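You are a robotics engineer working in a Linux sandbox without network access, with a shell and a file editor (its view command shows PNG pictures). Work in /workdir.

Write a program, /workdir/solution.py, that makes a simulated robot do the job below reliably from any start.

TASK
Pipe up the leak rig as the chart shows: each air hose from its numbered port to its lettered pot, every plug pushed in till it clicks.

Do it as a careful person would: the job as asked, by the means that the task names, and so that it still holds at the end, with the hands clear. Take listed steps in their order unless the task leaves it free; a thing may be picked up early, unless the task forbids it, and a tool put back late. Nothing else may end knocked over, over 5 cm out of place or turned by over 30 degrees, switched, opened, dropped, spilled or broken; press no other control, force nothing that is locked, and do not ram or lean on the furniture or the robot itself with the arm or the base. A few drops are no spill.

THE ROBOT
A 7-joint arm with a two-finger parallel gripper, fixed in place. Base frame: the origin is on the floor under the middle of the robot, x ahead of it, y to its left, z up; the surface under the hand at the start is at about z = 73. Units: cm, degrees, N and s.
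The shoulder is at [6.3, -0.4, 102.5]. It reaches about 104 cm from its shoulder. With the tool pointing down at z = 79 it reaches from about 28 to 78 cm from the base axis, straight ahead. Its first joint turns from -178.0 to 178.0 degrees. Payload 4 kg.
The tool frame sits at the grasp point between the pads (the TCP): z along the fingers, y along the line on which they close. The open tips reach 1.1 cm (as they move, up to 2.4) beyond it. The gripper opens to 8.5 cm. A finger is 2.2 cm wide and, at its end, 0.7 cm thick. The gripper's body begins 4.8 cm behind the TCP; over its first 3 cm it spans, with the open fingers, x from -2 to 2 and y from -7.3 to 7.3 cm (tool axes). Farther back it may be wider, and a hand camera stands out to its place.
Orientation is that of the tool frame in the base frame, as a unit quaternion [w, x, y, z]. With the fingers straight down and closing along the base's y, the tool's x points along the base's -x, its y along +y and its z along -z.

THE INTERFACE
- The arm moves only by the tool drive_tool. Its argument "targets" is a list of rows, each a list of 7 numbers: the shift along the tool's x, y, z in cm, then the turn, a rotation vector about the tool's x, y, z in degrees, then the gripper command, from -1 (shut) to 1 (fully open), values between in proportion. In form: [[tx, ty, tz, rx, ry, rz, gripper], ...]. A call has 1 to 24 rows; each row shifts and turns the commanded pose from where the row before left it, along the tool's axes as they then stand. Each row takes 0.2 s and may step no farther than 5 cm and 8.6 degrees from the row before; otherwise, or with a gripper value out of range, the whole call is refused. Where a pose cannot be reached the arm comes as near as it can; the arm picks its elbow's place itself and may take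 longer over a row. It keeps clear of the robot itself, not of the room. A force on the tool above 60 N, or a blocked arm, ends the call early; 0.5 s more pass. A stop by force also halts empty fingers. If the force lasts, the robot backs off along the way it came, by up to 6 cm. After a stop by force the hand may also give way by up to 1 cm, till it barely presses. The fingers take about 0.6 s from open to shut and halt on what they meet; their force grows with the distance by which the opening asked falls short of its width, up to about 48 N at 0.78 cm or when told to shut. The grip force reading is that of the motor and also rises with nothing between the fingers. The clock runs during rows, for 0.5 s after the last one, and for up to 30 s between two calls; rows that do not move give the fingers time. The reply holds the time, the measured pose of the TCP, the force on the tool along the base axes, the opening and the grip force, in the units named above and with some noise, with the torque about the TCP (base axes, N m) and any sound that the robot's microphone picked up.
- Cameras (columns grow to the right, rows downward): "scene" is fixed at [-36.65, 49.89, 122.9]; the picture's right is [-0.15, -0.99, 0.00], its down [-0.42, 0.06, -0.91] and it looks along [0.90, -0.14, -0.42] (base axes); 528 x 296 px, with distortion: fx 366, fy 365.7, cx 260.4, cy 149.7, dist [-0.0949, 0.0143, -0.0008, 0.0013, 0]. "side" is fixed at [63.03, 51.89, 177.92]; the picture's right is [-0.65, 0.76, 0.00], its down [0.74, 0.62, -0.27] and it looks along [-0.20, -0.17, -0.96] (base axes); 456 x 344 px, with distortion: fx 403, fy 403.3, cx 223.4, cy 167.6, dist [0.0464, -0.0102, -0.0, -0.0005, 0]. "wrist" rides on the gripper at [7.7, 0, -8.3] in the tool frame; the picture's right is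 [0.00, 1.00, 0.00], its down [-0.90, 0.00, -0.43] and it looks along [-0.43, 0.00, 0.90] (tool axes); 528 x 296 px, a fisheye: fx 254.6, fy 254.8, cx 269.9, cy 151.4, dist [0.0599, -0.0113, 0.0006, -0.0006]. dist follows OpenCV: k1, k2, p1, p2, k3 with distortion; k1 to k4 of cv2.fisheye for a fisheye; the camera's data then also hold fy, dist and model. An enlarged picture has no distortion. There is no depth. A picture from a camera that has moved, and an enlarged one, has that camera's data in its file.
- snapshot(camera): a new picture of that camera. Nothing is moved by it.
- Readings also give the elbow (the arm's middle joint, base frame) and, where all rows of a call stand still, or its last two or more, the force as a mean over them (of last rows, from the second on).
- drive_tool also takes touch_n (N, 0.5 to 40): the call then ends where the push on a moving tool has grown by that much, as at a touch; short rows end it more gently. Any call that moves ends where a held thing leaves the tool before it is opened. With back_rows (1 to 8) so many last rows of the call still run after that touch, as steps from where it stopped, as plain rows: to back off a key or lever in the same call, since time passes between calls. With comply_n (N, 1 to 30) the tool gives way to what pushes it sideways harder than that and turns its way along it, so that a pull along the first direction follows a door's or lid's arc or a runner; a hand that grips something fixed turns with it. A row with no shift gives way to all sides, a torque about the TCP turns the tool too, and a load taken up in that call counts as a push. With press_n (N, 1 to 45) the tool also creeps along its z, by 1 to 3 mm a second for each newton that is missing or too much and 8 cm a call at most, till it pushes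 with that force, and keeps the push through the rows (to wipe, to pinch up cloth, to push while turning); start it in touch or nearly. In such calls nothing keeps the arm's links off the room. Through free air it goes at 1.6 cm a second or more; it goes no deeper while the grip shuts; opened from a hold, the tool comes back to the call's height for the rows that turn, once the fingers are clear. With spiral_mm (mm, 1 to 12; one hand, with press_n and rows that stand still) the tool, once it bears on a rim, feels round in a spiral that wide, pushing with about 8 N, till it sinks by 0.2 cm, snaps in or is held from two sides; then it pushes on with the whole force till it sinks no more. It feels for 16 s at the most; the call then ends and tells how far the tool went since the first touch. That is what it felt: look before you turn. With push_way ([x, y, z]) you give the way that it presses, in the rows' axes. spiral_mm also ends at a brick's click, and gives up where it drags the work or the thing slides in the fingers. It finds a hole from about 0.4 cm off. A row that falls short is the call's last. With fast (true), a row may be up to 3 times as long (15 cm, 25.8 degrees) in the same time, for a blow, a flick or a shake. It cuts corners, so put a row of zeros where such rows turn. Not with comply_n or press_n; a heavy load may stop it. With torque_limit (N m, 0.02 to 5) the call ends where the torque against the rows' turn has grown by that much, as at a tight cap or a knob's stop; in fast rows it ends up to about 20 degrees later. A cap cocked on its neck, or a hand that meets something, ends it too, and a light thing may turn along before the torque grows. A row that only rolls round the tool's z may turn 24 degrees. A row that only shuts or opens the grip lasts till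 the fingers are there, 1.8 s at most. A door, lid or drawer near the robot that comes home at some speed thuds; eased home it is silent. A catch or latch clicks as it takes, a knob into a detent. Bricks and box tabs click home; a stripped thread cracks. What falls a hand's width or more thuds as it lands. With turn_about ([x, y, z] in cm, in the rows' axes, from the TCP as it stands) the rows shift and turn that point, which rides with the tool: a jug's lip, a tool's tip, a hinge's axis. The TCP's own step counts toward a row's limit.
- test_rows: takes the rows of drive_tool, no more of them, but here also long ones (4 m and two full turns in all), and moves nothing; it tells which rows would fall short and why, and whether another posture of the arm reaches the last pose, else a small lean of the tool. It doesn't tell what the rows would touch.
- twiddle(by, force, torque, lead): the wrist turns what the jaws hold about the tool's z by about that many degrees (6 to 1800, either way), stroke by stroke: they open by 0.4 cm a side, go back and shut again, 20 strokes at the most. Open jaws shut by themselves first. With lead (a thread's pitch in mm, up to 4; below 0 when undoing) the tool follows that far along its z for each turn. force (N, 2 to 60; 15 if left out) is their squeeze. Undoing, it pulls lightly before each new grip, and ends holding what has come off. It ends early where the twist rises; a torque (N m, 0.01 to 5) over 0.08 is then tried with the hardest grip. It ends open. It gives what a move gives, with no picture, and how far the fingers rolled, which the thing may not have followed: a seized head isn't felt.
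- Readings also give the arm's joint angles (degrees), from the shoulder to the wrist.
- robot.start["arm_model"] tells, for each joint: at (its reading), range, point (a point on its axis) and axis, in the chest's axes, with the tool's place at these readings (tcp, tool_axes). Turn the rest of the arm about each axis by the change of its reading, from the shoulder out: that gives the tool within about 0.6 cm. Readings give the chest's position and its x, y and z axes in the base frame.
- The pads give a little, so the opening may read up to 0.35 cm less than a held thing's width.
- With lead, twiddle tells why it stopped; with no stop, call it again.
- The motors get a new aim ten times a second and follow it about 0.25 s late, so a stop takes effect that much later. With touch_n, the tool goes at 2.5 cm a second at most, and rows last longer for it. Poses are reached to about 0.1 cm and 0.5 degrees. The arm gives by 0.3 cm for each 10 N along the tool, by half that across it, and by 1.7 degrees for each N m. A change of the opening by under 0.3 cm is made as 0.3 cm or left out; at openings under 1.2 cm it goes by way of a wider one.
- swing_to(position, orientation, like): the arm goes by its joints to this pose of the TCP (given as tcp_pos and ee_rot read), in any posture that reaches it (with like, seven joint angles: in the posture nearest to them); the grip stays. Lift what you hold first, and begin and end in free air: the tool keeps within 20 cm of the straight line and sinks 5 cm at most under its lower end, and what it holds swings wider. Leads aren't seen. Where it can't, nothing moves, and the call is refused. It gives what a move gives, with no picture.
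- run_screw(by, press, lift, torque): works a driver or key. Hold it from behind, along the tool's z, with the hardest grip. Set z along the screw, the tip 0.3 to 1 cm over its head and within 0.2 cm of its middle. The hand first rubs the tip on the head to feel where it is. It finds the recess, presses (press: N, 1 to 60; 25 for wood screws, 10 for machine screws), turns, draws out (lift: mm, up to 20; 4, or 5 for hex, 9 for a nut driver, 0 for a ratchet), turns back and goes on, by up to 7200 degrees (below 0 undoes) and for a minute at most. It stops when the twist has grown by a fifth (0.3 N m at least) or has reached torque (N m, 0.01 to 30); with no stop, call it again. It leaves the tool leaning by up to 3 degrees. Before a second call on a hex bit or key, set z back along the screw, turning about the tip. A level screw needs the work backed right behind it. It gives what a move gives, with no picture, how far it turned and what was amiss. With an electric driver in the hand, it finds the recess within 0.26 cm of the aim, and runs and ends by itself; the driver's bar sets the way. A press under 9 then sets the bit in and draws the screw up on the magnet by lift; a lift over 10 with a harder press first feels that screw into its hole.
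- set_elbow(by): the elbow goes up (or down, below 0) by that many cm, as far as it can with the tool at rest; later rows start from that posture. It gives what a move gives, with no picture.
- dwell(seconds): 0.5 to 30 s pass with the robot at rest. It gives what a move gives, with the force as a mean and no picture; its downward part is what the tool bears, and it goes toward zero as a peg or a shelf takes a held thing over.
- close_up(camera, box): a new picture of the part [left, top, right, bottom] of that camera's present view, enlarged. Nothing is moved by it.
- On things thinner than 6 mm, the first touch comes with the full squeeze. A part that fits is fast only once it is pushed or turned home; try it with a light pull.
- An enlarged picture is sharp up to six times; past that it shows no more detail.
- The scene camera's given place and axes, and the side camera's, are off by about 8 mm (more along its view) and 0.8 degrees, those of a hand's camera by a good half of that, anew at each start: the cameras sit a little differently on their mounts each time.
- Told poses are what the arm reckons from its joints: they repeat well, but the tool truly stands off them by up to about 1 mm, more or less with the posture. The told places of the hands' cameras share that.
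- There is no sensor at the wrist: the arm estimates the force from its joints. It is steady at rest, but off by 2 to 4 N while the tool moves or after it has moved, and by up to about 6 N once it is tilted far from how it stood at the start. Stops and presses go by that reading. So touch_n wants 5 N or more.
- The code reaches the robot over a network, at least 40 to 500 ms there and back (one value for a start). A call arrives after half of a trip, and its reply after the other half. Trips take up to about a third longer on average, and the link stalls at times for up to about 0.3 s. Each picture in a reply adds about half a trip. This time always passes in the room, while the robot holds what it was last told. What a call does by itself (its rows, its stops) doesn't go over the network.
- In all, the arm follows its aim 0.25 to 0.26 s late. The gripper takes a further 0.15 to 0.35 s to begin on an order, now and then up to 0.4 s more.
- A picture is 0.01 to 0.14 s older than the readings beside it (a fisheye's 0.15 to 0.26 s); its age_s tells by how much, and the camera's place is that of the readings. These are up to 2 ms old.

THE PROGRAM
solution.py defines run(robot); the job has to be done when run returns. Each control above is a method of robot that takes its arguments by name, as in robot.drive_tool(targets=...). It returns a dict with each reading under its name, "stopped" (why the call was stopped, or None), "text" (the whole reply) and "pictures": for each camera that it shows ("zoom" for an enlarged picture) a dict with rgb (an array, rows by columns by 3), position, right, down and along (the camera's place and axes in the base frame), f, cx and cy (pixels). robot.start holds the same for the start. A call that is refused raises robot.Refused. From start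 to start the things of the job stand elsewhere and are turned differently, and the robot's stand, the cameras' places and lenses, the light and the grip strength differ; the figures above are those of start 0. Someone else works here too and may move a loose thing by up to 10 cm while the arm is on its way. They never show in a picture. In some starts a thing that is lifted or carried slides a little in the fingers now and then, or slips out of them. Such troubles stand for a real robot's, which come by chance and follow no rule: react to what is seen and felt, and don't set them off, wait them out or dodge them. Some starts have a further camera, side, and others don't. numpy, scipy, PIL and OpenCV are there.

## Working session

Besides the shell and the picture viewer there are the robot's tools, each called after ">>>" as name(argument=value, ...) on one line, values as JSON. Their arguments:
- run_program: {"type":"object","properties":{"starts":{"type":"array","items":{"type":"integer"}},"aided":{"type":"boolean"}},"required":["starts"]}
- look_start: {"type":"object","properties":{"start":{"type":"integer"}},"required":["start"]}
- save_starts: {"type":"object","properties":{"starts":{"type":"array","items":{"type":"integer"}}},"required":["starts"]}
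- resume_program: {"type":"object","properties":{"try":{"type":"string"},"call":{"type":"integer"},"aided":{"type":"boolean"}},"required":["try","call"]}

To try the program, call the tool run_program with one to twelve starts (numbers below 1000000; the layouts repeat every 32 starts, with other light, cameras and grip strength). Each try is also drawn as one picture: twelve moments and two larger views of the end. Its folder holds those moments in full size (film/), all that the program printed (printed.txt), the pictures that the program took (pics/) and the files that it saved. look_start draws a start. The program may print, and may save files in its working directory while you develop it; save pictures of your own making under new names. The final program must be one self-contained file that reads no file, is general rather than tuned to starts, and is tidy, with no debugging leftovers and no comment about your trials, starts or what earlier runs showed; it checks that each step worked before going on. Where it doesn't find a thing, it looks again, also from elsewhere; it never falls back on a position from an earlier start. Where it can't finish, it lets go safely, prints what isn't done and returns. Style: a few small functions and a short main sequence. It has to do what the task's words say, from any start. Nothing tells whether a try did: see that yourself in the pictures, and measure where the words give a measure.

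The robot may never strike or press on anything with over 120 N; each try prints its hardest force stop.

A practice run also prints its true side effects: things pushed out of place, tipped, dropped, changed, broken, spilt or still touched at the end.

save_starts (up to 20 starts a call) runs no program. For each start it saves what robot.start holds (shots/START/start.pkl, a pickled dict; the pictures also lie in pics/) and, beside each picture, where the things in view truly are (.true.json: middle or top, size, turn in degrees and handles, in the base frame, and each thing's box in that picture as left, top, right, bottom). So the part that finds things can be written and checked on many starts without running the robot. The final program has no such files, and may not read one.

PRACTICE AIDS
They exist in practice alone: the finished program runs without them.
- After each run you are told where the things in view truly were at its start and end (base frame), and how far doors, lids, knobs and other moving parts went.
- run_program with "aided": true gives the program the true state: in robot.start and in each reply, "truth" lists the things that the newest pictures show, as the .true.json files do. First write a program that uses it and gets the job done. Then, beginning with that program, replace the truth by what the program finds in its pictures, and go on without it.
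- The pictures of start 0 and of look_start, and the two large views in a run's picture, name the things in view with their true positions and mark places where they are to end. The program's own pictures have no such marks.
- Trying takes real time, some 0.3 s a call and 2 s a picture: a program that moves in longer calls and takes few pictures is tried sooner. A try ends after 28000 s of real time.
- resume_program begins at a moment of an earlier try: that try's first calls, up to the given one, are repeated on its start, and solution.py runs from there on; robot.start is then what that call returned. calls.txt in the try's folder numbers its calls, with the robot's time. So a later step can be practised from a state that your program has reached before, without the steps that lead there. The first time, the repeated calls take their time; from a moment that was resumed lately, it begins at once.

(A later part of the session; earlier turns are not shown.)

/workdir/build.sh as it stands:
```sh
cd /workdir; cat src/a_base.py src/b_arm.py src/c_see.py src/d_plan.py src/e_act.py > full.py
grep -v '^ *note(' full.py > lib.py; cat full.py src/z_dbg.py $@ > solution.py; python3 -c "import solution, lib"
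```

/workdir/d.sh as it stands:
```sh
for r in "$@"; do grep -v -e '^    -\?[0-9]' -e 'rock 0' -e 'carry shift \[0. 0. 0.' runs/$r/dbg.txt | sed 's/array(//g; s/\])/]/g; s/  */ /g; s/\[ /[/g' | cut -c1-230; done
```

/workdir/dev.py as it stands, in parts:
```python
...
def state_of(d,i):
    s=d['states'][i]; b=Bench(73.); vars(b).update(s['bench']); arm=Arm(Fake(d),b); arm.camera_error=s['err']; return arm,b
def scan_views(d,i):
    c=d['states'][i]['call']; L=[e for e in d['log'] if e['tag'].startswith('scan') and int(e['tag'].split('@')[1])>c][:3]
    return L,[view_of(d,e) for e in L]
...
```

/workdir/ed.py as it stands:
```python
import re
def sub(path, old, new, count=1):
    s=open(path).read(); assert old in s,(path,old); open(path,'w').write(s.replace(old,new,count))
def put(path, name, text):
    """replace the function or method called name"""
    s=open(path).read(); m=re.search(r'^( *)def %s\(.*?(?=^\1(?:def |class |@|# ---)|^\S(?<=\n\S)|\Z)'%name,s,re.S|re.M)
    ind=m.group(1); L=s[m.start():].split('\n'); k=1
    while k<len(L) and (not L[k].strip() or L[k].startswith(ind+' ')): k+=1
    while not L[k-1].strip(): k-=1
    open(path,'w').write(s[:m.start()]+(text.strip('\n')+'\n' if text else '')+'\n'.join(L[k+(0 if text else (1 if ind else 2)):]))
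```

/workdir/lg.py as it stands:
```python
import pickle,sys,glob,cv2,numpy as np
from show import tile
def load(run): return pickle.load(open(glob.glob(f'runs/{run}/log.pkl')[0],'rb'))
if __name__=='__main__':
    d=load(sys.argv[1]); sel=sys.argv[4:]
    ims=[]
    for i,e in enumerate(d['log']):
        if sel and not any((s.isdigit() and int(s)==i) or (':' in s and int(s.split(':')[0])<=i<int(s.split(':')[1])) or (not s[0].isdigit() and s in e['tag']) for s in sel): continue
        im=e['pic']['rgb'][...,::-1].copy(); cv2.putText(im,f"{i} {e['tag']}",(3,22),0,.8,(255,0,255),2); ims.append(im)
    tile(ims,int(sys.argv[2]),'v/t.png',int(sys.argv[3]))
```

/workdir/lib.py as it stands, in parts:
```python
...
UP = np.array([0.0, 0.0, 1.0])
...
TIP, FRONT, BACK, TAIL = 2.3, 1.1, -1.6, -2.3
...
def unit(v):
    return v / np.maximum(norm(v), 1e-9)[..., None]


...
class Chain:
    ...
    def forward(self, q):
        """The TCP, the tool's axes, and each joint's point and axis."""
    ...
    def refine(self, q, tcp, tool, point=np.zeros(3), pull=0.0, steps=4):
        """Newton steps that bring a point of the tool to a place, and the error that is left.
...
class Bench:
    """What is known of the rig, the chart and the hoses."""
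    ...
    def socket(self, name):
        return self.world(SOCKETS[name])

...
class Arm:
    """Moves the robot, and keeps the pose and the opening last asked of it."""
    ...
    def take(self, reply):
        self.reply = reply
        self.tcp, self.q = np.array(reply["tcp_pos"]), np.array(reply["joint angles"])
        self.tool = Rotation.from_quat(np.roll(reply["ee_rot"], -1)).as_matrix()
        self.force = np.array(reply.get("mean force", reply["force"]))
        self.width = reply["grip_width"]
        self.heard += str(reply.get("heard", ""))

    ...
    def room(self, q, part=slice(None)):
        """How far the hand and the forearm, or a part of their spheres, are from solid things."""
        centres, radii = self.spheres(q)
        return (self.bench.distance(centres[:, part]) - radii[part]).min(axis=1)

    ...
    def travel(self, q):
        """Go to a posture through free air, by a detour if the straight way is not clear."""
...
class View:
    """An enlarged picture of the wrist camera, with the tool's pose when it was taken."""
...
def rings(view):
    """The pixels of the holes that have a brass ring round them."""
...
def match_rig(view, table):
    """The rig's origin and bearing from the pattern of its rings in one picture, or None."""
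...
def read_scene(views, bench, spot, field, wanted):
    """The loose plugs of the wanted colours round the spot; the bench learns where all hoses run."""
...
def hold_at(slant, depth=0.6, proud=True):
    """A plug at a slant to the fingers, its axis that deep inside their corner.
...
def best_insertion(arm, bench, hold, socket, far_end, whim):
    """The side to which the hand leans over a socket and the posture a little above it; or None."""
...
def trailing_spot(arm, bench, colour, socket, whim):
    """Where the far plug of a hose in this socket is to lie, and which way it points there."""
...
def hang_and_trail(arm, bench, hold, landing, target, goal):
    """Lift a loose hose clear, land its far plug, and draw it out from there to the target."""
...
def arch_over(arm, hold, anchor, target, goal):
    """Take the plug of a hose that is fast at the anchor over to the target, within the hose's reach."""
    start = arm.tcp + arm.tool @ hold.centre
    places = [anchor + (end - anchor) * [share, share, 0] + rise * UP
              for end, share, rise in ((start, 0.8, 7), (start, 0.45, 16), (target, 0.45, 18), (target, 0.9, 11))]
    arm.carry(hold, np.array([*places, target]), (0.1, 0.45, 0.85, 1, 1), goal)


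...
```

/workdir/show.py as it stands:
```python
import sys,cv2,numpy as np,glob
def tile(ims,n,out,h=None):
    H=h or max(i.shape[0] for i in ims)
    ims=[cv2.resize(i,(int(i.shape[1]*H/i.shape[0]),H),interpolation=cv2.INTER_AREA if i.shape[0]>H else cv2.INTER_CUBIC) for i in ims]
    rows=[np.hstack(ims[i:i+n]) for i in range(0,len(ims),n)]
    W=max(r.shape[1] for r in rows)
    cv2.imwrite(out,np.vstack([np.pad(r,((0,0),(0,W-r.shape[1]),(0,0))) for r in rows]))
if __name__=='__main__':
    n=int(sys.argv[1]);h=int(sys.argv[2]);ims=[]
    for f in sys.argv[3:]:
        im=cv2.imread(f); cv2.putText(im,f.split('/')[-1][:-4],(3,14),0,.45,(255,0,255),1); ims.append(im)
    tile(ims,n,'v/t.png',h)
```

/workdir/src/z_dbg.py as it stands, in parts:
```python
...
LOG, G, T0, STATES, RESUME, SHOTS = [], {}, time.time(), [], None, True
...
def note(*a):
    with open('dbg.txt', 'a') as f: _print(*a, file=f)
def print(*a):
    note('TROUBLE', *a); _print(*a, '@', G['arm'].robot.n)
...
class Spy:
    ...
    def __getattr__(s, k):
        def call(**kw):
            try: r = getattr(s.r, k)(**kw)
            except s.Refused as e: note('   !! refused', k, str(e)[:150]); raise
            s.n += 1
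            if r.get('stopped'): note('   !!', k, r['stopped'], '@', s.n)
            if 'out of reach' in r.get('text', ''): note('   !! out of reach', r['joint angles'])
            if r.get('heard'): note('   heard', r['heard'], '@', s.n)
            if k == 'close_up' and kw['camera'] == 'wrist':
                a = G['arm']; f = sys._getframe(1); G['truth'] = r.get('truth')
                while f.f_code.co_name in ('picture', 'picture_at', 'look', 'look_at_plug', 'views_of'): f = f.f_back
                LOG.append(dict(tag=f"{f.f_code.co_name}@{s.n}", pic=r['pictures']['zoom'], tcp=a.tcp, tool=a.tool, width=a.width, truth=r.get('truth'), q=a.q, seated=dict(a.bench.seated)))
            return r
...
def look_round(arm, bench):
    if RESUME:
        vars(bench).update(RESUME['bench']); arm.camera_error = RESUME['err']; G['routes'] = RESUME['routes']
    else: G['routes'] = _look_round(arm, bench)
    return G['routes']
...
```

View /workdir/v/t.png

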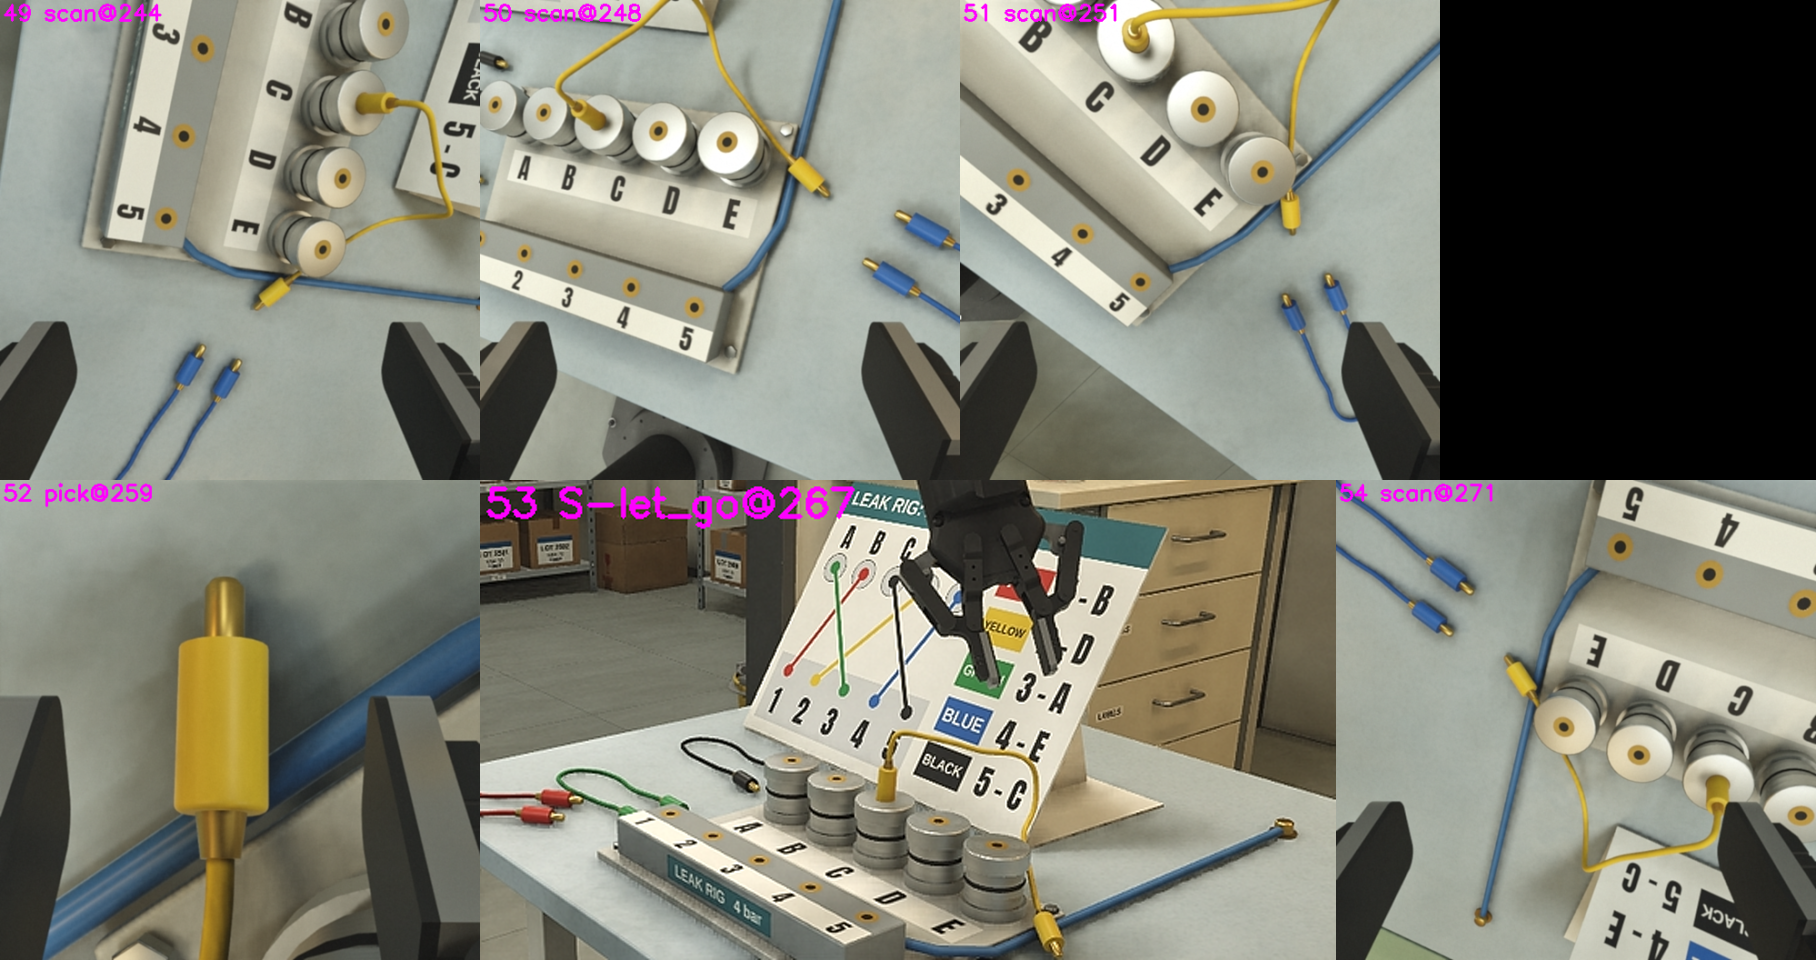

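```bash
cd /workdir && python3 - <<'E'
from dev import *
d=load('026_start2')
print([(i,e['tag']) for i,e in enumerate(d['log'][:20])])
ims=[]
for e in d['log'][:10]:
    v=View(e['pic'],e['tcp'],e['tool'],e['width']); H=rings(v); im=np.ascontiguousarray(e['pic']['rgb'][...,::-1])
    for h in H: cv2.circle(im,tuple(h.astype(int)),12,(255,0,255),2)
    m=match_rig(v,73.); print(e['tag'],len(H),m and m[0])
    ims.append(im)
tile(ims,5,'v/t.png',380)
E
```

```text
[(0, 'find_rig@3'), (1, 'find_chart@8'), (2, 'measure_rig@12'), (3, 'measure_rig@17'), (4, 'measure_rig@20'), (5, 'measure_rig@27'), (6, 'measure_rig@30'), (7, 'measure_rig@37'), (8, 'measure_rig@40'), (9, 'read_chart@44'), (10, 'scan@54'), (11, 'scan@57'), (12, 'scan@61'), (13, 'scan@65'), (14, 'scan@69'), (15, 'scan@72'), (16, 'scan@77'), (17, 'scan@81'), (18, 'scan@84'), (19, 'pick@92')]
find_rig@3 9 [38.23 33.53 73.  ]
find_chart@8 4 None
measure_rig@12 10 [37.87 34.07 73.  ]
measure_rig@17 10 [42.62 29.79 73.  ]
measure_rig@20 10 [42.87 30.18 73.  ]
measure_rig@27 8 [37.8  33.78 73.  ]
measure_rig@30 9 [42.3  29.26 73.  ]
measure_rig@37 12 [42.99 30.   73.  ]
measure_rig@40 9 [42.6  29.77 73.  ]
read_chart@44 5 None
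```

View /workdir/v/t.png

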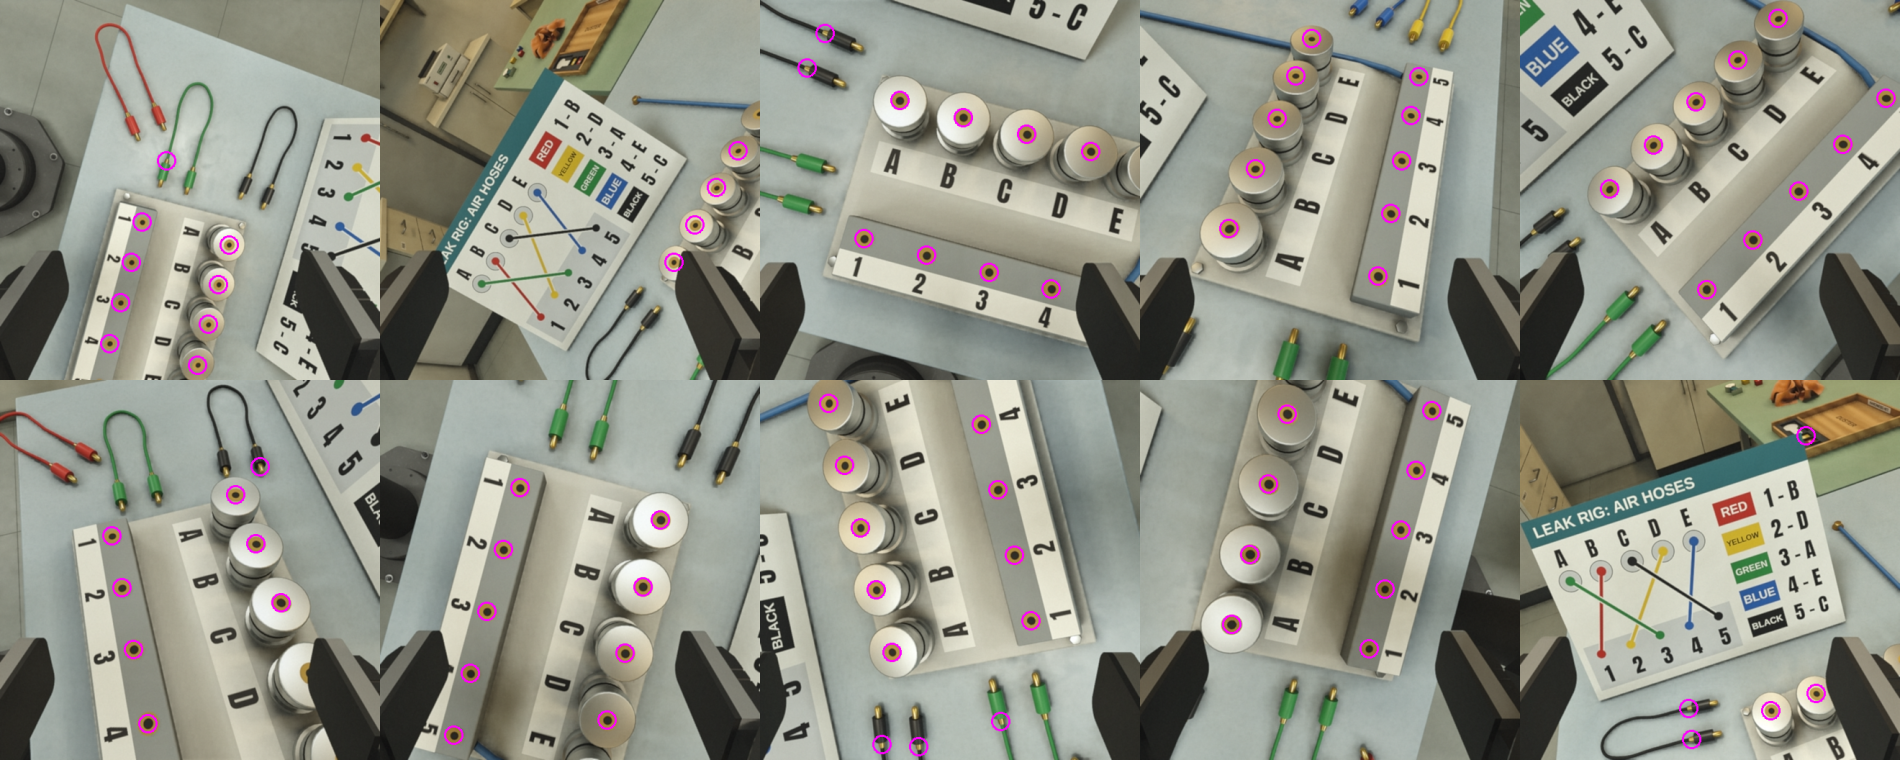

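```bash
cd /workdir && for r in 1 9 10; do echo "#### $r"; sh d.sh 026_start$r | grep -v -e '^ look' -e '^ home' -e '^ short' -e 'heard snap' -e 'refused swing' | cut -c1-200 | awk '/^== state/{printf "%s | ", $3; next} {print}' ; done | head -150
```

```text
#### 1
rig [38.88 26.09 73.06 -44.56 -0.32 0.2 0.6 -0.21 0.02 -0.47] 67 0.007704991646017834 0.04288618853120202
0 | yellow D [([20.4 , -2.59, 0.8 ], [-0.98, 0.21, 0.01], 1.0), ([19.46, -6.86, 0.8 ], [-0.98, 0.22, 0.01], 1.0)] (42, 3.4, -0.0, [0.7, -0.7], 1.0, 2.6, [-11., 67., 0., 70., -33., 83., 150.])
 lean [-0.9 0.43 0. ] far end [26.26 4.43 0.75] [54. 61. 0. 55. 34. 91. 48.] 1.3
1 | yellow 2 [([23.51, 5.38, 0.75], [0.66, -0.75, 0.01], 1.0)] (58, 3.4, 0.01, [0.5, -0.8], 1.0, 2.8, [30., 65., 0., 62., 27., 75., -136.])
 lean [-0.9 0.43 0. ] far end [6. 13. 6.05] [71. 61. 0. 73. 32. 94. 27.] 1.2
2 | black 5 [([-22.63, 17.9 , 0.75], [1. , -0. , 0.01], 0.96), ([-22.64, 13.52, 0.74], [1. , -0. , 0.01], 0.93)] (42, 3.4, 0.0, [0.7, -0.7], 1.0, 3.2, [87., 80., 15., 37., 23., 94., -130.])
 lean [0.57 -0.82 0. ] far end [32.39 8.26 0.75] [10. 39. 24. 120. -76. 59. -28.] 2.4
TROUBLE black hose, socket 5: no clear way to carry the plug
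3 | black 5 [([-22.7 , 13.42, 0.74], [1. , 0.01, 0.01], 0.98), ([-22.56, 17.89, 0.75], [1. , 0.03, 0. ], 0.96)] (42, 2.6, -0.0, [0.7, -0.7], 1.0, 3.2, [87., 80., 15., 38., 23., 93., -130.])
 lean [0.57 -0.82 0. ] far end [32.39 8.26 0.75] [10. 39. 24. 120. -76. 60. -27.] 2.4
TROUBLE black hose, socket 5: no clear way to carry the plug
4 | black 5 [([-22.6 , 17.88, 0.77], [1. , 0.04, 0. ], 0.96), ([-22.81, 13.4 , 0.76], [1. , 0.01, 0.01], 0.94)] (42, 3.4, -0.0, [0.7, -0.7], 1.0, 4.6, [87., 79., 15., 38., 23., 93., -130.])
 lean [0.57 -0.82 0. ] far end [32.39 8.26 0.75] [10. 39. 24. 120. -76. 59. -28.] 2.9
TROUBLE black hose, socket 5: no clear way to carry the plug
5 | black 5 [([-22.76, 13.35, 0.77], [1. , 0.02, 0.01], 0.97), ([-22.55, 17.89, 0.79], [1. , 0.04, 0. ], 0.96)] (42, 3.4, -0.0, [0.7, -0.7], 1.0, 2.7, [88., 79., 15., 39., 23., 92., -130.])
 lean [0.42 -0.91 0. ] far end [32.39 8.26 0.75] [13. 37. 25. 128. -87. 55. -26.] 1.5
TROUBLE black hose, socket 5: no clear way to carry the plug
6 | black 5 [([-22.6 , 17.89, 0.77], [1. , 0.05, 0. ], 0.96), ([-22.97, 13.31, 0.75], [1. , 0.03, 0.01], 0.93)] (42, 3.4, -0.0, [0.7, -0.7], 1.0, 2.5, [88., 79., 15., 39., 24., 92., -130.])
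 lean [0.57 -0.82 0. ] far end [32.39 8.26 0.75] [11. 39. 24. 120. -76. 59. -28.] 2.9
TROUBLE black hose, socket 5: no clear way to carry the plug
7 | black 5 [([-23.04, 13.2 , 0.76], [1. , 0.02, 0.01], 0.99), ([-22.55, 17.88, 0.77], [1. , 0.05, 0.01], 0.97)] (50, 3.4, -0.0, [0.6, -0.8], 1.0, 5.5, [82., 73., 0., 48., 32., 86., -135.])
 lean [-0.91 -0.42 0. ] far end [32.39 8.26 0.75] [56. 39. 0. 131. 96. 47. 13.] 1.7
8 | black C [([22.39, 0.7 , 0.78], [0.7 , 0.71, -0.05], 1.0)] (58, 3.4, -0.01, [0.5, -0.9], 1.0, 3.8, [46., 49., 41., 127., 49., -26., -74.])
 lean [-0.82 -0.57 0. ] far end [12. 0. 4.05] [71. 48. 0. 111. 87. 60. 24.] 1.1
9 | red 1 [([-21.37, 1.14, 0.85], [1. , 0.07, -0.01], 1.0), ([-21.07, -3.22, 0.84], [1. , 0.07, -0. ], 1.0)] (35, 3.4, -0.0, [0.8, -0.6], 1.0, 1.5, [104., 67., 16., 79., 23., 77., -147.])
 lean [1. -0.09 0. ] far end [-29.35 13.53 0.75] [44. 39. 24. 112. -58. 62. -31.] 1.6
10 | red B [([-27.86, 13.92, 0.96], [-0.48, 0.85, -0.22], 0.97)] (35, 3.4, -0.01, [0.7, -0.7], 1.0, 1.4, [63., 50., -0., 120., 15., -33., -4.])
 lean [-0.9 0.43 0. ] far end [-12. -0. 4.05] [62. 61. 0. 52. 26. 93. 44.] 1.4
11 | green A [([-23.67, 5.4 , 0.76], [0.99, 0.11, -0. ], 0.99), ([-24.14, 9.38, 0.78], [1. , 0.06, -0.01], 0.98)] (28, 3.4, -0.0, [0.9, -0.5], 1.0, 3.2, [99., 79., 15., 54., 30., 92., -139.])
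 lean [0.58 0.81 0. ] far end [-33.29 7.47 0.75] [43. 63. 0. 42. -15. 99. -32.] 1.5
TROUBLE green hose, socket A: no clear way to carry the plug
12 | green A [([-24.14, 9.31, 0.84], [0.99, 0.11, -0. ], 0.99), ([-23.87, 5.31, 0.82], [0.99, 0.12, -0. ], 0.99)] (28, 3.4, -0.0, [0.9, -0.5], 1.0, 2.2, [99., 79., 15., 54., 30., 92., -139.])
 lean [0.58 0.81 0. ] far end [-32.39 4.74 0.75] [43. 63. 0. 42. -15. 99. -32.] 1.5
TROUBLE green hose, socket A: no clear way to carry the plug
13 | green A [([-23.89, 5.22, 0.8 ], [0.99, 0.12, -0. ], 1.0), ([-24.1 , 9.31, 0.8 ], [0.99, 0.12, 0. ], 0.99)] (28, 3.4, -0.0, [0.9, -0.5], 1.0, 3.4, [99., 79., 15., 55., 30., 91., -139.])
 lean [0.58 0.81 0. ] far end [-34. 13.17 0.75] [43. 62. 0. 43. -15. 98. -32.] 1.4
TROUBLE green hose, socket A: no clear way to carry the plug
14 | green A [([-24.15, 9.32, 0.84], [0.99, 0.12, -0. ], 1.0), ([-24.06, 5.23, 0.83], [0.99, 0.13, -0. ], 0.99)] (28, 3.4, -0.0, [0.9, -0.5], 1.0, 2.2, [99., 79., 15., 54., 30., 92., -139.])
 lean [0.81 -0.58 0. ] far end [-29.56 -0.26 0.75] [54. 37. 24. 103. -60. 47. -71.] 1.4
15 | green 3 [([-16.62, 10.88, 1.08], [-0.33, -0.89, -0.31], 0.76)] (66, 2.0, -0.56, [-0., -1.], 0.8, 11.9, [68., 74., 0., 40., 17., 96., 122.])
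 lean [0.7 -0.71 0. ] far end [-12. 13. 6.05] [6. 55. 18. 128. -86. 80. 3.] 2.3
TROUBLE green hose, socket 3: no clear way to carry the plug
16 | green 3 [([-17.96, 11.55, 1.05], [-0.59, -0.75, -0.31], 0.72)] (66, 3.4, -0.35, [-0., -1.], 0.9, 5.6, [56., 67., -16., 51., 19., 84., 109.])
 lean [0.7 -0.71 0. ] far end [-12. 13. 6.05] [-7. 53. 0. 128. -83. 65. 1.] 2.1
17 | blue E [([24.89, 11.33, 0.81], [-0.92, -0.39, -0. ], 1.0), ([23.17, 15.35, 0.83], [-0.92, -0.39, 0. ], 1.0)] (66, 3.4, 0.0, [0.4, -0.9], 1.0, 8.3, [9., 80., 0., 22., -12., 99., 150.])
 lean [0.57 -0.82 0. ] far end [30.97 1.86 0.75] [-4. 54. 0. 105. -87. 65. -23.] 4.5
18 | blue 4 [([18.01, 7.28, 1.52], [0.82, 0.11, -0.57], 1.0)] (66, 3.4, -0.0, [-0., -1.], 1.0, 4.6, [15., 53., 0., 78., -10., 56., -46.])
 lean [0.42 -0.91 0. ] far end [12. 13. 6.05] [-14. 56. 0. 138. -101. 69. 14.] 3.1
TROUBLE all ten plugs are home
#### 9
rig [42.49 43.92 73.08 -45. -0.02 -0.43 0.23 -0.12 0.08 -0.01] 69 0.008799983504491463 0.04229177736263871
0 | yellow D [([24.76, -2.31, 0.76], [-0.87, -0.5 , 0. ], 1.0), ([26.94, -6.12, 0.74], [-0.87, -0.49, 0. ], 1.0)] (58, 3.4, 0.0, [0.5, -0.8], 1.0, 3.7, [9., 77., -15., 34., -2., 98., 149.])
 lean [-0.91 -0.42 0. ] far end [25.05 2. 0.75] [62. 67. -16. 62. 81. 81. 53.] 1.3
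TROUBLE yellow hose, socket D: no clear way to carry the plug
1 | yellow D [([26.92, -5.99, 0.73], [-0.87, -0.49, 0.01], 1.0), ([24.73, -2.31, 0.74], [-0.88, -0.47, 0.01], 1.0)] (58, 3.4, 0.0, [0.5, -0.8], 1.0, 3.3, [9., 77., -15., 33., -2., 98., 148.])
 lean [-0.91 -0.42 0. ] far end [23.45 -0.39 0.75] [69. 66. 0. 63. 68. 72. 56.] 1.3
TROUBLE yellow hose, socket D: no clear way to carry the plug
2 | yellow D [([24.73, -2.32, 0.77], [-0.88, -0.47, 0. ], 1.0), ([26.93, -5.85, 0.76], [-0.88, -0.47, 0. ], 1.0)] (58, 3.4, 0.0, [0.5, -0.8], 1.0, 3.0, [9., 77., -15., 34., -2., 97., 148.])
 lean [-0.91 -0.42 0. ] far end [25.05 2. 0.75] [69. 65. 0. 63. 67. 72. 56.] 1.1
TROUBLE yellow hose, socket D: no clear way to carry the plug
3 | yellow D [([26.94, -5.82, 0.71], [-0.89, -0.47, 0.01], 1.0), ([24.74, -2.31, 0.73], [-0.88, -0.47, 0.01], 1.0)] (58, 3.4, 0.0, [0.5, -0.8], 1.0, 2.9, [9., 77., -15., 34., -2., 97., 147.])
 lean [-0.82 -0.57 0. ] far end [23.45 -0.39 0.75] [60. 62. -17. 76. 89. 73. 47.] 0.9
TROUBLE yellow hose, socket D: no clear way to carry the plug
4 | yellow D [([24.72, -2.31, 0.77], [-0.88, -0.47, 0. ], 1.0), ([26.85, -5.79, 0.76], [-0.89, -0.46, 0.01], 1.0)] (66, 3.4, 0.0, [0.4, -0.9], 1.0, 4.7, [13., 72., -16., 41., 0., 87., 143.])
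 lean [-0.91 -0.42 0. ] far end [25.05 2. 0.75] [70. 68. 0. 62. 71. 75. 52.] 2.5
 rock 5
5 | yellow 2 [([26.55, 7.86, 0.88], [0.7 , -0.67, -0.24], 1.0)] (58, 3.4, -0.11, [0.3, -1. ], 1.0, 4.7, [36., 74., -0., 32., 18., 80., -131.])
 lean [-0.97 -0.26 0. ] far end [6. 13. 6.05] [83. 67. 0. 62. 53. 88. 45.] 1.3
TROUBLE yellow hose, socket 2: the plug did not click
6 | yellow 2 [([-3.98, 0.66, 4.97], [-0.84, -0.51, -0.17], 0.9)] (50, 3.4, 0.01, [0.5, -0.9], 1.0, 1.9, [34., 66., -16., 51., -10., 81., 126.])
 lean [-1. 0.09 0. ] far end [6. 13. 6.05] [75. 67. 0. 46. 34. 94. 49.] 0.9
7 | black 5 [([-26.92, 18.63, 0.73], [0.97, 0.26, 0.01], 0.96), ([-25.78, 15.6 , 0.73], [0.96, 0.28, 0.01], 0.95)] None
 fetch (-105, 2.0, 0.24, [0.3, -1. ], 1.0, 3.4, [62., 74., -0., 34., -17., 59., 97.])
 lay at [33. -0. 0.75] [0.91 0.42 0. ] 1.6968107047747643 [15.07 67.39 -0. 38.38 -7.67 85.3 146.31]
8 | black 5 [([32.96, -0.03, 0.73], [0.53, 0.85, -0.06], 0.92)] (35, 3.4, -0.01, [0.8, -0.6], 1.0, 2.2, [23., 56., 0., 120., -10., -47., 0.])
 lean [-0.42 -0.91 0. ] far end [33.81 2.87 0.75] [30. 38. -25. 117. -75. -31. -123.] 1.0
9 | black C [([23.43, 7.32, 0.84], [0.98, -0.15, -0.08], 0.79)] (58, 3.4, -0.12, [0.5, -0.9], 1.0, 9.2, [43., 63., -0., 62., 34., 57., -119.])
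TROUBLE black hose, socket C: the fingers met something before they were round the plug
10 | black C [([23.45, 7.31, 0.84], [0.98, -0.15, -0.11], 0.75)] (58, 2.0, -0.24, [0.4, -0.9], 1.0, 8.5, [43., 60., -0., 72., 40., 46., -129.])
TROUBLE black hose, socket C: the fingers met something before they were round the plug
11 | black C [([23.39, 7.43, 0.81], [0.97, -0.22, -0.1 ], 0.77)] (58, 3.4, -0.12, [-0., -1.], 0.9, 10.0, [43., 65., -0., 58., 32., 60., -120.])
 lean [-0.71 -0.71 0. ] far end [12. 0. 4.05] [71. 55. 0. 81. 75. 53. 55.] 2.8
12 | red 1 [([-18.97, -7.09, 0.78], [0.89, 0.46, -0. ], 1.0), ([-20.98, -3.2 , 0.79], [0.89, 0.46, -0. ], 1.0)] (42, 3.4, -0.0, [0.7, -0.7], 1.0, 1.9, [95., 66., 0., 71., 46., 73., -139.])
 lean [-0.09 -1. 0. ] far end [-33.81 2.87 0.75] [74. 39. -0. 117. -61. -26. -148.] 1.5
13 | red B [([-27.2 , 6.38, 1.66], [-0.97, -0.12, -0.23], 1.0)] (42, 3.4, -0.12, [0.6, -0.8], 1.0, 3.8, [56., 74., -0., 38., -37., 74., 94.])
 lean [-0.91 -0.42 0. ] far end [-12. -0. 4.05] [74. 68. -0. 43. 48. 79. 72.] 3.0
14 | green A [([-27.25, 3.06, 0.96], [0.06, -0.99, 0.14], 1.0), ([-24.71, 3.91, 0.74], [0.61, -0.79, -0. ], 1.0)] None
 fetch (120, 2.6, -0.36, [-0.5, -0.9], 0.9, 3.7, [87., 64., -0., 61., 36., 55., 127.])
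 lay at [-24. -6. 0.75] [-0.97 0.26 0. ] 2.310766087348778 [87.54 73.45 15.62 30.84 3.86 99.81 40.02]
 !! drive_tool stopped in row 3: the force on the tool changed by as much as was asked; the commanded pose now lies on the row's line, as far along as the tool got @ 856
15 | green A [([-24.73, -6.83, 0.77], [-0.97, 0.24, -0.02], 0.99)] (35, 3.4, -0.0, [0.8, -0.6], 1.0, 2.2, [50., 59., 0., 107., 82., -50., -18.])
 lean [-0.09 -1. 0. ] far end [-34. 13. 0.75] [54. 48. -20. 85. 66. 31. 104.] 1.4
 !! drive_tool stopped in row 3: the arm was blocked (hand on something outside); the commanded pose is now the measured one @ 930
 !! drive_tool stopped in row 3: the arm was blocked; the commanded pose is now the measured one @ 952
TROUBLE green hose, socket A: the plug did not click
16 | green A [([-16.45, 18.99, 1.07], [-0.91, 0.17, -0.37], 0.99), ([-11.99, 13.11, 7.54], [-0. , -0.08, -1. ], 0.52)] (35, 3.4, -0.01, [-0.5, -0.9], 1.0, 1.8, [66., 51., -0., 78., 33., 28., 124.])
 lean [-0.09 -1. 0. ] far end [-34. 13. 0.75] [65. 46. -0. 83. 38. 23. 123.] 0.7
17 | green 3 [([-16.85, 17.18, 1.11], [-0.92, -0. , -0.39], 0.99)] None
 fetch (75, 2.0, 0.22, [-0.2, -1. ], 1.0, 3.5, [67., 75., -0., 28., 13., 68., 69.])
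 lay at [-34. 13. 0.75] [-0.71 0.71 0. ] 1.1715728752538097 [72.4 75.24 -0.02 20.7 -4.73 69.93 18.68]
18 | green 3 [([-29.73, 13.06, 0.76], [-0.99, -0.11, -0.01], 0.97)] None
 fetch (75, 2.6, 0.24, [0.3, -1. ], 1.0, 2.6, [67., 69., -0., 44., -14., 50., 83.])
 lay at [-33.25 7.31 0.75] [-1. 0. 0.] 0.1362966948437272 [69.86 71.47 -0.01 29.33 -14.3 73.23 68.57]
19 | green 3 [([-28.14, 10.38, 1.06], [-0.91, -0.2 , -0.37], 0.99)] (35, 3.4, 0.12, [0.5, -0.8], 1.0, 1.2, [57., 77., -0., 33., -36., 70., 108.])
 lean [-0.42 -0.91 0. ] far end [-12. 13. 6.05] [64. 37. 0. 112. 82. 24. 61.] 1.6
20 | blue E [([23.78, 4.8 , 0.75], [-1. , 0.05, -0. ], 1.0), ([23.57, 9.35, 0.74], [-1. , 0.06, -0. ], 1.0)] (58, 3.4, -0.0, [0.5, -0.8], 1.0, 4.5, [14., 77., 0., 32., -28., 88., 123.])
 lean [-0.26 -0.97 0. ] far end [33.25 7.31 0.75] [71. 53. 38. 112. 7. -33. 141.] 2.9
21 | blue 4 [([17.56, 11.92, 1.08], [0.52, -0.77, -0.36], 0.99)] None
 fetch (-75, 3.4, -0.01, [0.1, -1. ], 1.0, 3.0, [32., 66., -0., 46., -5., 63., 49.])
 lay at [33.25 7.31 0.75] [0.97 -0.26 0. ] 0.0 [28. 67.78 -0.01 37.61 14.65 74.6 88.09]
22 | blue 4 [([18.38, 10.7 , 1.42], [0.44, -0.74, -0.52], 1.0)] (66, 3.4, -0.31, [-0.2, -1. ], 0.9, 10.7, [49., 58., 18., 72., -3., 36., -153.])
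 lean [0.42 -0.91 0. ] far end [12. 13. 6.05] [-5. 62. -34. 128. 40. -47. -152.] 2.1
TROUBLE all ten plugs are home
#### 10
rig [31.63 40.46 73.03 -45.43 0.57 -0.05 -1.04 -0.29 -0.39 0.4 ] 67 0.016002751037586506 0.054234413578675256
0 | yellow D [([24.45, -5.4 , 0.79], [-0.94, 0.33, 0. ], 1.0), ([25.88, -1.26, 0.79], [-0.94, 0.33, 0. ], 1.0)] (42, 3.4, -0.0, [0.7, -0.7], 1.0, 2.7, [-1., 61., 0., 87., -46., 67., 149.])
 lean [-1. -0.09 0. ] far end [26.39 4.73 0.75] [69. 59. 0. 60. 39. 80. 57.] 1.4
1 | yellow 2 [([22.14, 8.19, 0.82], [0.59, -0.81, -0.03], 1.0)] (58, 3.4, 0.01, [0.5, -0.8], 1.0, 3.2, [43., 72., 0., 42., 18., 91., -146.])
 lean [-1. -0.09 0. ] far end [6. 13. 6.05] [89. 64. 0. 65. 39. 93. 37.] 1.3
2 | black 5 [([-24.17, 11.74, 0.77], [0.91, 0.42, -0.01], 0.92), ([-25.98, 15.75, 0.76], [0.91, 0.42, -0.02], 0.91)] (66, 3.4, -0.0, [0.4, -0.9], 1.0, 4.0, [86., 75., 0., 32., 22., 80., -112.])
 lean [-0.81 -0.58 0. ] far end [33.29 -5.53 0.75] [83. 54. 0. 120. 84. 66. 7.] 1.3
3 | black C [([23.47, 1.06, 0.8 ], [0.72, 0.69, -0.03], 0.91)] (58, 3.4, -0.01, [0.5, -0.9], 1.0, 3.3, [44., 43., -0., 124., -66., -23., 23.])
TROUBLE black hose, socket C: the fingers closed to 0.28 cm, which is not the plug alone
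4 | black C [([24.65, 4.24, 0.68], [0.69, 0.72, -0.01], 0.94)] (66, 3.4, -0.01, [0.4, -0.9], 1.0, 4.0, [24., 46., -21., 113., -92., -28., 63.])
 lean [-0.81 -0.58 0. ] far end [12. -0. 4.05] [66. 64. -34. 83. -89. -94. -144.] 1.9
5 | red 1 [([-20.67, -6.67, 0.74], [0.99, 0.11, -0. ], 0.99), ([-20.89, -3.48, 0.73], [1. , 0.03, 0. ], 0.99)] (42, 2.6, -0.0, [0.7, -0.7], 1.0, 3.0, [106., 76., 15., 47., 16., 94., -140.])
 lean [-0.25 -0.97 0. ] far end [-32.39 8.27 0.75] [94. 38. 0. 120. 90. 37. 34.] 1.6
6 | red B [([-17.25, 4.21, 1.17], [-0.92, 0.27, -0.3 ], 1.0)] (58, 3.4, -0.0, [0.3, -1. ], 1.0, 4.2, [67., 49., -0., 90., -21., 34., 68.])
 lean [-0.96 -0.27 0. ] far end [-12. 0. 4.05] [90. 72. 16. 44. 38. 91. 60.] 2.7
7 | green A [([-21.2 , 3.81, 0.77], [-0.26, 0.97, -0.02], 0.97), ([-25.47, 2.66, 0.78], [-0.27, 0.96, -0.01], 0.94)] (35, 3.4, -0.01, [0.8, -0.6], 1.0, 2.4, [108., 59., 17., 120., -29., -45., -15.])
 lean [0.91 -0.42 0. ] far end [-33.21 7.15 0.75] [63. 45. 21. 90. -66. 50. -73.] 1.5
TROUBLE green hose, socket A: the arm can't swing there: it found no way there; nothing moved
8 | green A [([-21.41, 3.9 , 0.79], [-0.18, 0.98, -0. ], 0.97), ([-25.48, 2.72, 0.79], [-0.25, 0.97, -0. ], 0.96)] (35, 3.4, -0.01, [0.8, -0.6], 1.0, 2.0, [96., 58., 0., 119., -38., -53., 1.])
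 lean [0.91 -0.42 0. ] far end [-33.21 7.15 0.75] [50. 44. -0. 90. -51. 39. -82.] 1.5
TROUBLE green hose, socket A: the arm can't swing there: it found no way there; nothing moved
9 | green A [([-17.39, 6.75, 0.75], [-0.01, 1. , -0.01], 0.98), ([-25.85, 2.76, 0.88], [-0.18, 0.98, -0.12], 0.96)] (35, 3.4, -0.01, [0.7, -0.7], 1.0, 1.4, [96., 54., -0., 114., -50., -40., 11.])
 lean [0.09 -1. 0. ] far end [-33.79 9.96 0.75] [57. 40. -23. 103. -96. -26. -95.] 1.8
TROUBLE green hose, socket A: the arm can't swing there: it found no way there; nothing moved
10 | green A [([-17.37, 3.34, 0.81], [0.14, 0.99, 0. ], 0.98), ([-26.03, 2.72, 0.91], [-0.05, 0.99, -0.1 ], 0.97)] (35, 3.4, -0.13, [0.8, -0.7], 1.0, 4.0, [98., 55., 0., 113., -53., -42., 2.])
 lean [0.09 -1. 0. ] far end [-33.21 7.15 0.75] [57. 40. -23. 103. -97. -26. -94.] 0.6
TROUBLE green hose, socket A: the arm can't swing there: it found no way there; nothing moved
11 | green A [([-17.4 , 2.06, 0.78], [0.25, 0.97, -0. ], 0.98), ([-25.62, 2.8 , 0.89], [0.1 , 0.99, -0.1 ], 0.97)] (35, 3.4, -0.01, [0.8, -0.7], 1.0, 0.2, [102., 57., 0., 103., -82., -43., 26.])
 lean [0.96 0.27 0. ] far end [-33.79 9.96 0.75] [55. 60. 17. 55. -49. 82. -61.] 0.5
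TROUBLE green hose, socket A: the arm can't swing there: it found no way there; nothing moved
12 | green A [([-17.57, 0.64, 0.81], [0.42, 0.91, 0. ], 0.95), ([-25.73, 2.76, 0.91], [0.26, 0.96, -0.1 ], 0.94)] (35, 3.4, -0.13, [0.8, -0.7], 1.0, 3.4, [103., 58., 0., 100., -89., -45., 20.])
 lean [0.09 -1. 0. ] far end [-33.21 7.15 0.75] [57. 40. -23. 103. -97. -26. -94.] 1.5
13 | green 3 [([-25.04, 7.73, 0.95], [-0.45, -0.87, -0.18], 0.97)] (50, 3.4, 0.25, [0.5, -0.9], 1.0, 3.2, [63., 75., 0., 36., -30., 84., 148.])
 lean [0.91 -0.42 0. ] far end [-12. 13. 6.05] [41. 44. 22. 120. -86. 66. -21.] 1.7
14 | blue E [([24.46, 12.34, 0.81], [-1. , -0.07, -0. ], 1.0), ([24.15, 16.72, 0.8 ], [-1. , -0.07, -0. ], 1.0)] (50, 3.4, 0.0, [0.6, -0.8], 1.0, 3.7, [14., 77., 0., 36., -32., 92., 131.])
```

```bash
cd /workdir && cat > tcarry.py <<'E'
from dev import *
import lib
def setup(run,st):
    d=load(run); arm,b=state_of(d,st); col,s,anchor,w=d['states'][st]['args'][:4]; c=d['states'][st]['call']
    nxt=d['states'][st+1]['call'] if st+1<len(d['states']) else 1e9
    L,V=scan_views(d,st); arm.q=L[-1]['q']
    P=read_scene(V,b,b.last_seen[col],18,[col])
    far=b.socket(anchor) if anchor else trailing_spot(arm,b,col,s,w)[0]
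    e=[e for e in d['log'] if e['tag'].startswith('look_at_hold') and c<int(e['tag'].split('@')[1])<nxt][0]
    arm.q,arm.tcp,arm.tool,arm.width,arm.opening=e['q'],e['tcp'],e['tool'],e['width'],0
    return d,arm,b,col,s,anchor,w,P,far
if __name__=='__main__':
  for run,st,slant in (('026_start1',2,42),('026_start1',11,28),('026_start1',15,66),('026_start9',0,58),('026_start10',7,35)):
    d,arm,b,col,s,anchor,w,P,far=setup(run,st); b.hoses.pop(col,None); hold=hold_at(slant)
    ins=best_insertion(arm,b,hold,s,far,w); print(run,st,arm.q.round(),ins.q.round())
    def carry(hold,places,shares,goal,self=arm):
        nearer = unit((self.chain.shoulder - places[-1]) * [1, 1, 0])
        knots = np.arange(len(places) + 1)
        steps = np.linspace(0, len(places), 4 * len(places) + 1)
        start = self.tcp + self.tool @ hold.centre
        path = np.array([np.interp(steps, knots, line) for line in np.vstack([start, places]).T]).T
        blend = self.q + np.outer(np.interp(steps, knots, [0, *shares]), goal - self.q)
        bulge = np.minimum(np.minimum(steps, steps[::-1]), 1)[:, None]
        for shift in (0 * UP, 3 * nearer + 2 * UP, 7 * nearer + 4 * UP, 12 * nearer + 5 * UP):
            q, miss = self.chain.refine(blend, path + shift * bulge, self.chain.forward(blend)[1], hold.centre, 0.1, 20)
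            r=self.room(q[1:-1]); print('  room',r.min().round(1),r.argmin()+1,'miss',miss.max().round(1),miss.argmax(), q[miss.argmax()].round(), 'j6',q[::2,5].round())
    arm.carry=carry
    t=b.socket(s)+UP*(FRONT+4)
    arch_over(arm,hold,far,t,ins.q) if anchor else hang_and_trail(arm,b,hold,far,t,ins.q)
E
python3 tcarry.py
```

```text
026_start1 2 [  87.   76.   16.   38.   23.   96. -128.] [ 10.  39.  24. 120. -76.  59. -28.]
  room 6.4 1 miss 3.4 10 [ 46.  40.  21.  28. -24. 114. -96.] j6 [ 96.  99. 101. 114. 114. 114. 113. 102.  86.  80.  75.  72.  69.  64.  59.]
  room 6.9 1 miss 5.2 10 [ 48.  37.  21.  29. -24. 114. -97.] j6 [ 96.  99. 103. 114. 114. 114. 114. 105.  89.  83.  77.  74.  71.  65.  59.]
  room 7.4 1 miss 10.9 8 [  79.   36.   21.   27.    2.  114. -103.] j6 [ 96. 100. 105. 114. 114. 114. 114. 109.  93.  87.  80.  77.  73.  65.  59.]
  room 7.6 1 miss 11.5 8 [  80.   36.   19.   23.    1.  114. -107.] j6 [ 96. 101. 106. 114. 114. 114. 114. 112.  97.  90.  82.  79.  74.  66.  59.]
026_start1 11 [ 100.   75.   17.   56.   29.   93. -137.] [ 43.  63.   0.  43. -15.  98. -32.]
  room 5.6 27 miss 4.8 11 [ 75.  53.   7.  29.   4. 114. -82.] j6 [ 93.  95.  98. 106. 114. 114. 114. 114. 105. 102.  99.  99. 100.  99.  98.]
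  room 6.4 27 miss 5.8 11 [ 76.  49.   7.  33.   4. 114. -83.] j6 [ 93.  95.  98. 106. 114. 114. 114. 114. 106. 102.  99.  99. 100.  99.  98.]
  room 6.8 27 miss 6.5 11 [ 78.  45.   7.  40.   3. 114. -85.] j6 [ 93.  95.  99. 107. 114. 114. 114. 114. 105. 102.  98.  98.  99.  98.  98.]
  room 7.3 27 miss 5.5 11 [ 79.  39.   6.  51.   3. 114. -87.] j6 [ 93.  95.  98. 107. 114. 114. 114. 114. 103.  99.  95.  95.  96.  96.  98.]
026_start1 15 [ 68.  76.  -2.  29.  19. 106. 123.] [  6.  55.  18. 128. -86.  81.   3.]
  room 2.3 1 miss 2.0 6 [ 51.  66.   2.  24. -13. 114.  82.] j6 [106. 110. 114. 114. 114. 106.  92.  86.  81.  81.  81.]
  room 2.7 1 miss 3.4 6 [ 51.  64.   2.  28. -13. 114.  82.] j6 [106. 110. 114. 114. 114. 107.  93.  87.  82.  81.  81.]
  room 3.4 1 miss 4.2 6 [ 52.  60.   2.  35. -13. 114.  82.] j6 [106. 110. 114. 114. 114. 108.  95.  89.  84.  82.  81.]
  room 4.1 1 miss 3.2 7 [ 47.  53.   4.  50. -24. 114.  67.] j6 [106. 109. 111. 114. 114. 107.  96.  91.  85.  82.  81.]
026_start9 0 [  9.  78. -18.  26.  -0. 107. 147.] [ 61.  65. -17.  62.  77.  78.  55.]
  room 6.4 1 miss 4.9 8 [ 25.  56. -19.  20.  18. 114. 126.] j6 [107. 110. 114. 114. 114. 114. 103.  89.  74.  73.  72.  75.  77.  78.  78.]
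  room 6.9 1 miss 6.3 8 [ 24.  53. -19.  24.  18. 114. 126.] j6 [107. 110. 114. 114. 114. 114. 103.  90.  75.  74.  73.  76.  78.  79.  78.]
  room 7.4 1 miss 7.3 8 [ 22.  49. -20.  30.  17. 114. 126.] j6 [107. 110. 113. 114. 114. 114. 104.  91.  76.  74.  73.  77.  79.  80.  78.]
  room 7.6 1 miss 6.3 8 [ 18.  43. -21.  42.  16. 114. 126.] j6 [107. 108. 109. 114. 114. 114. 103.  90.  76.  75.  73.  77.  80.  80.  78.]
026_start10 7 [108.  53.  17. 122. -30. -41. -11.] [  97.   43.   45.  106.  -86.   23. -112.]
  room 5.9 1 miss 0.2 10 [123.  22.  36. 117. -71. -17. -37.] j6 [-41. -38. -35. -25. -23. -17.  32.  32.  22.  18.  16.  17.  19.  21.  23.]
  room 6.2 1 miss 0.3 12 [124.  20.  36. 114. -81. -13. -63.] j6 [-41. -39. -36. -28. -30. -28. -13.  38.  19.  15.  13.  15.  17.  20.  23.]
  room 6.6 1 miss 0.2 8 [118.   6.  17. 133. -73. -38.   0.] j6 [-41. -40. -38. -33. -38. -39. -35. -22.  -1.   3.   5.  10.  14.  19.  23.]
  room 6.8 1 miss 0.3 4 [120.  26.  19. 142. -40. -42.  -2.] j6 [-41. -41. -42. -40. -48. -49. -44. -33. -16. -10.  -6.   1.   6.  18.  23.]
```

```bash
cd /workdir && python3 - <<'E'
from ed import *
import re
s=open('src/z_dbg.py').read()
s=s.replace("note('   !! refused', k, str(e)[:150]); raise","note('   !! refused', k, str(e)[:30], G['arm'].q.round(), np.round(kw.get('like', 0))); raise")
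s=s.replace("            if r.get('stopped'):","            if k == 'swing_to' and np.abs(np.array(r['joint angles']) - kw['like']).max() > 10: note('   !! other posture', np.round(kw['like']), np.round(r['joint angles']))\n            if r.get('stopped'):")
open('src/z_dbg.py','w').write(s)
open('src/t_e3.py','w').write('''
def _run(robot):
    bench = Bench(table=73.0); arm = Arm(robot, bench)
    look_round(arm, bench)
    note('--- synthetic')
    base = np.array([30., 15, 20, 110, -70, -30, -30])
    arm.travel(base)
    def go(q):
        tcp, tool = (v[0] for v in arm.chain.forward(q[None])[:2])
        try:
            t = arm.reply['time']
            arm.take(robot.swing_to(position=tcp.tolist(), orientation=np.roll(Rotation.from_matrix(tool).as_quat(), 1).tolist(), like=q.tolist()))
            note('ok', q, arm.q, round(arm.reply['time'] - t, 1))
        except robot.Refused: pass
    for j6 in (-20, -12, -8, -5, -2, 0, 2, 5, 8, 12, 20, -20, 20, -10, 10, -40, 40):
        q = base.copy(); q[5] = j6; go(q)
    for j2 in (10, 6, 3, 0, -3, -10, 15):
        q = base.copy(); q[5] = 40; q[1] = j2; go(q)
    for j4 in (60, 30, 20, 12, 8, 5, 30):
        q = base.copy(); q[5] = 60; q[1] = 50; q[3] = j4; go(q)
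''')
E
sh build.sh src/t_e3.py
```

```text
(no output)
```

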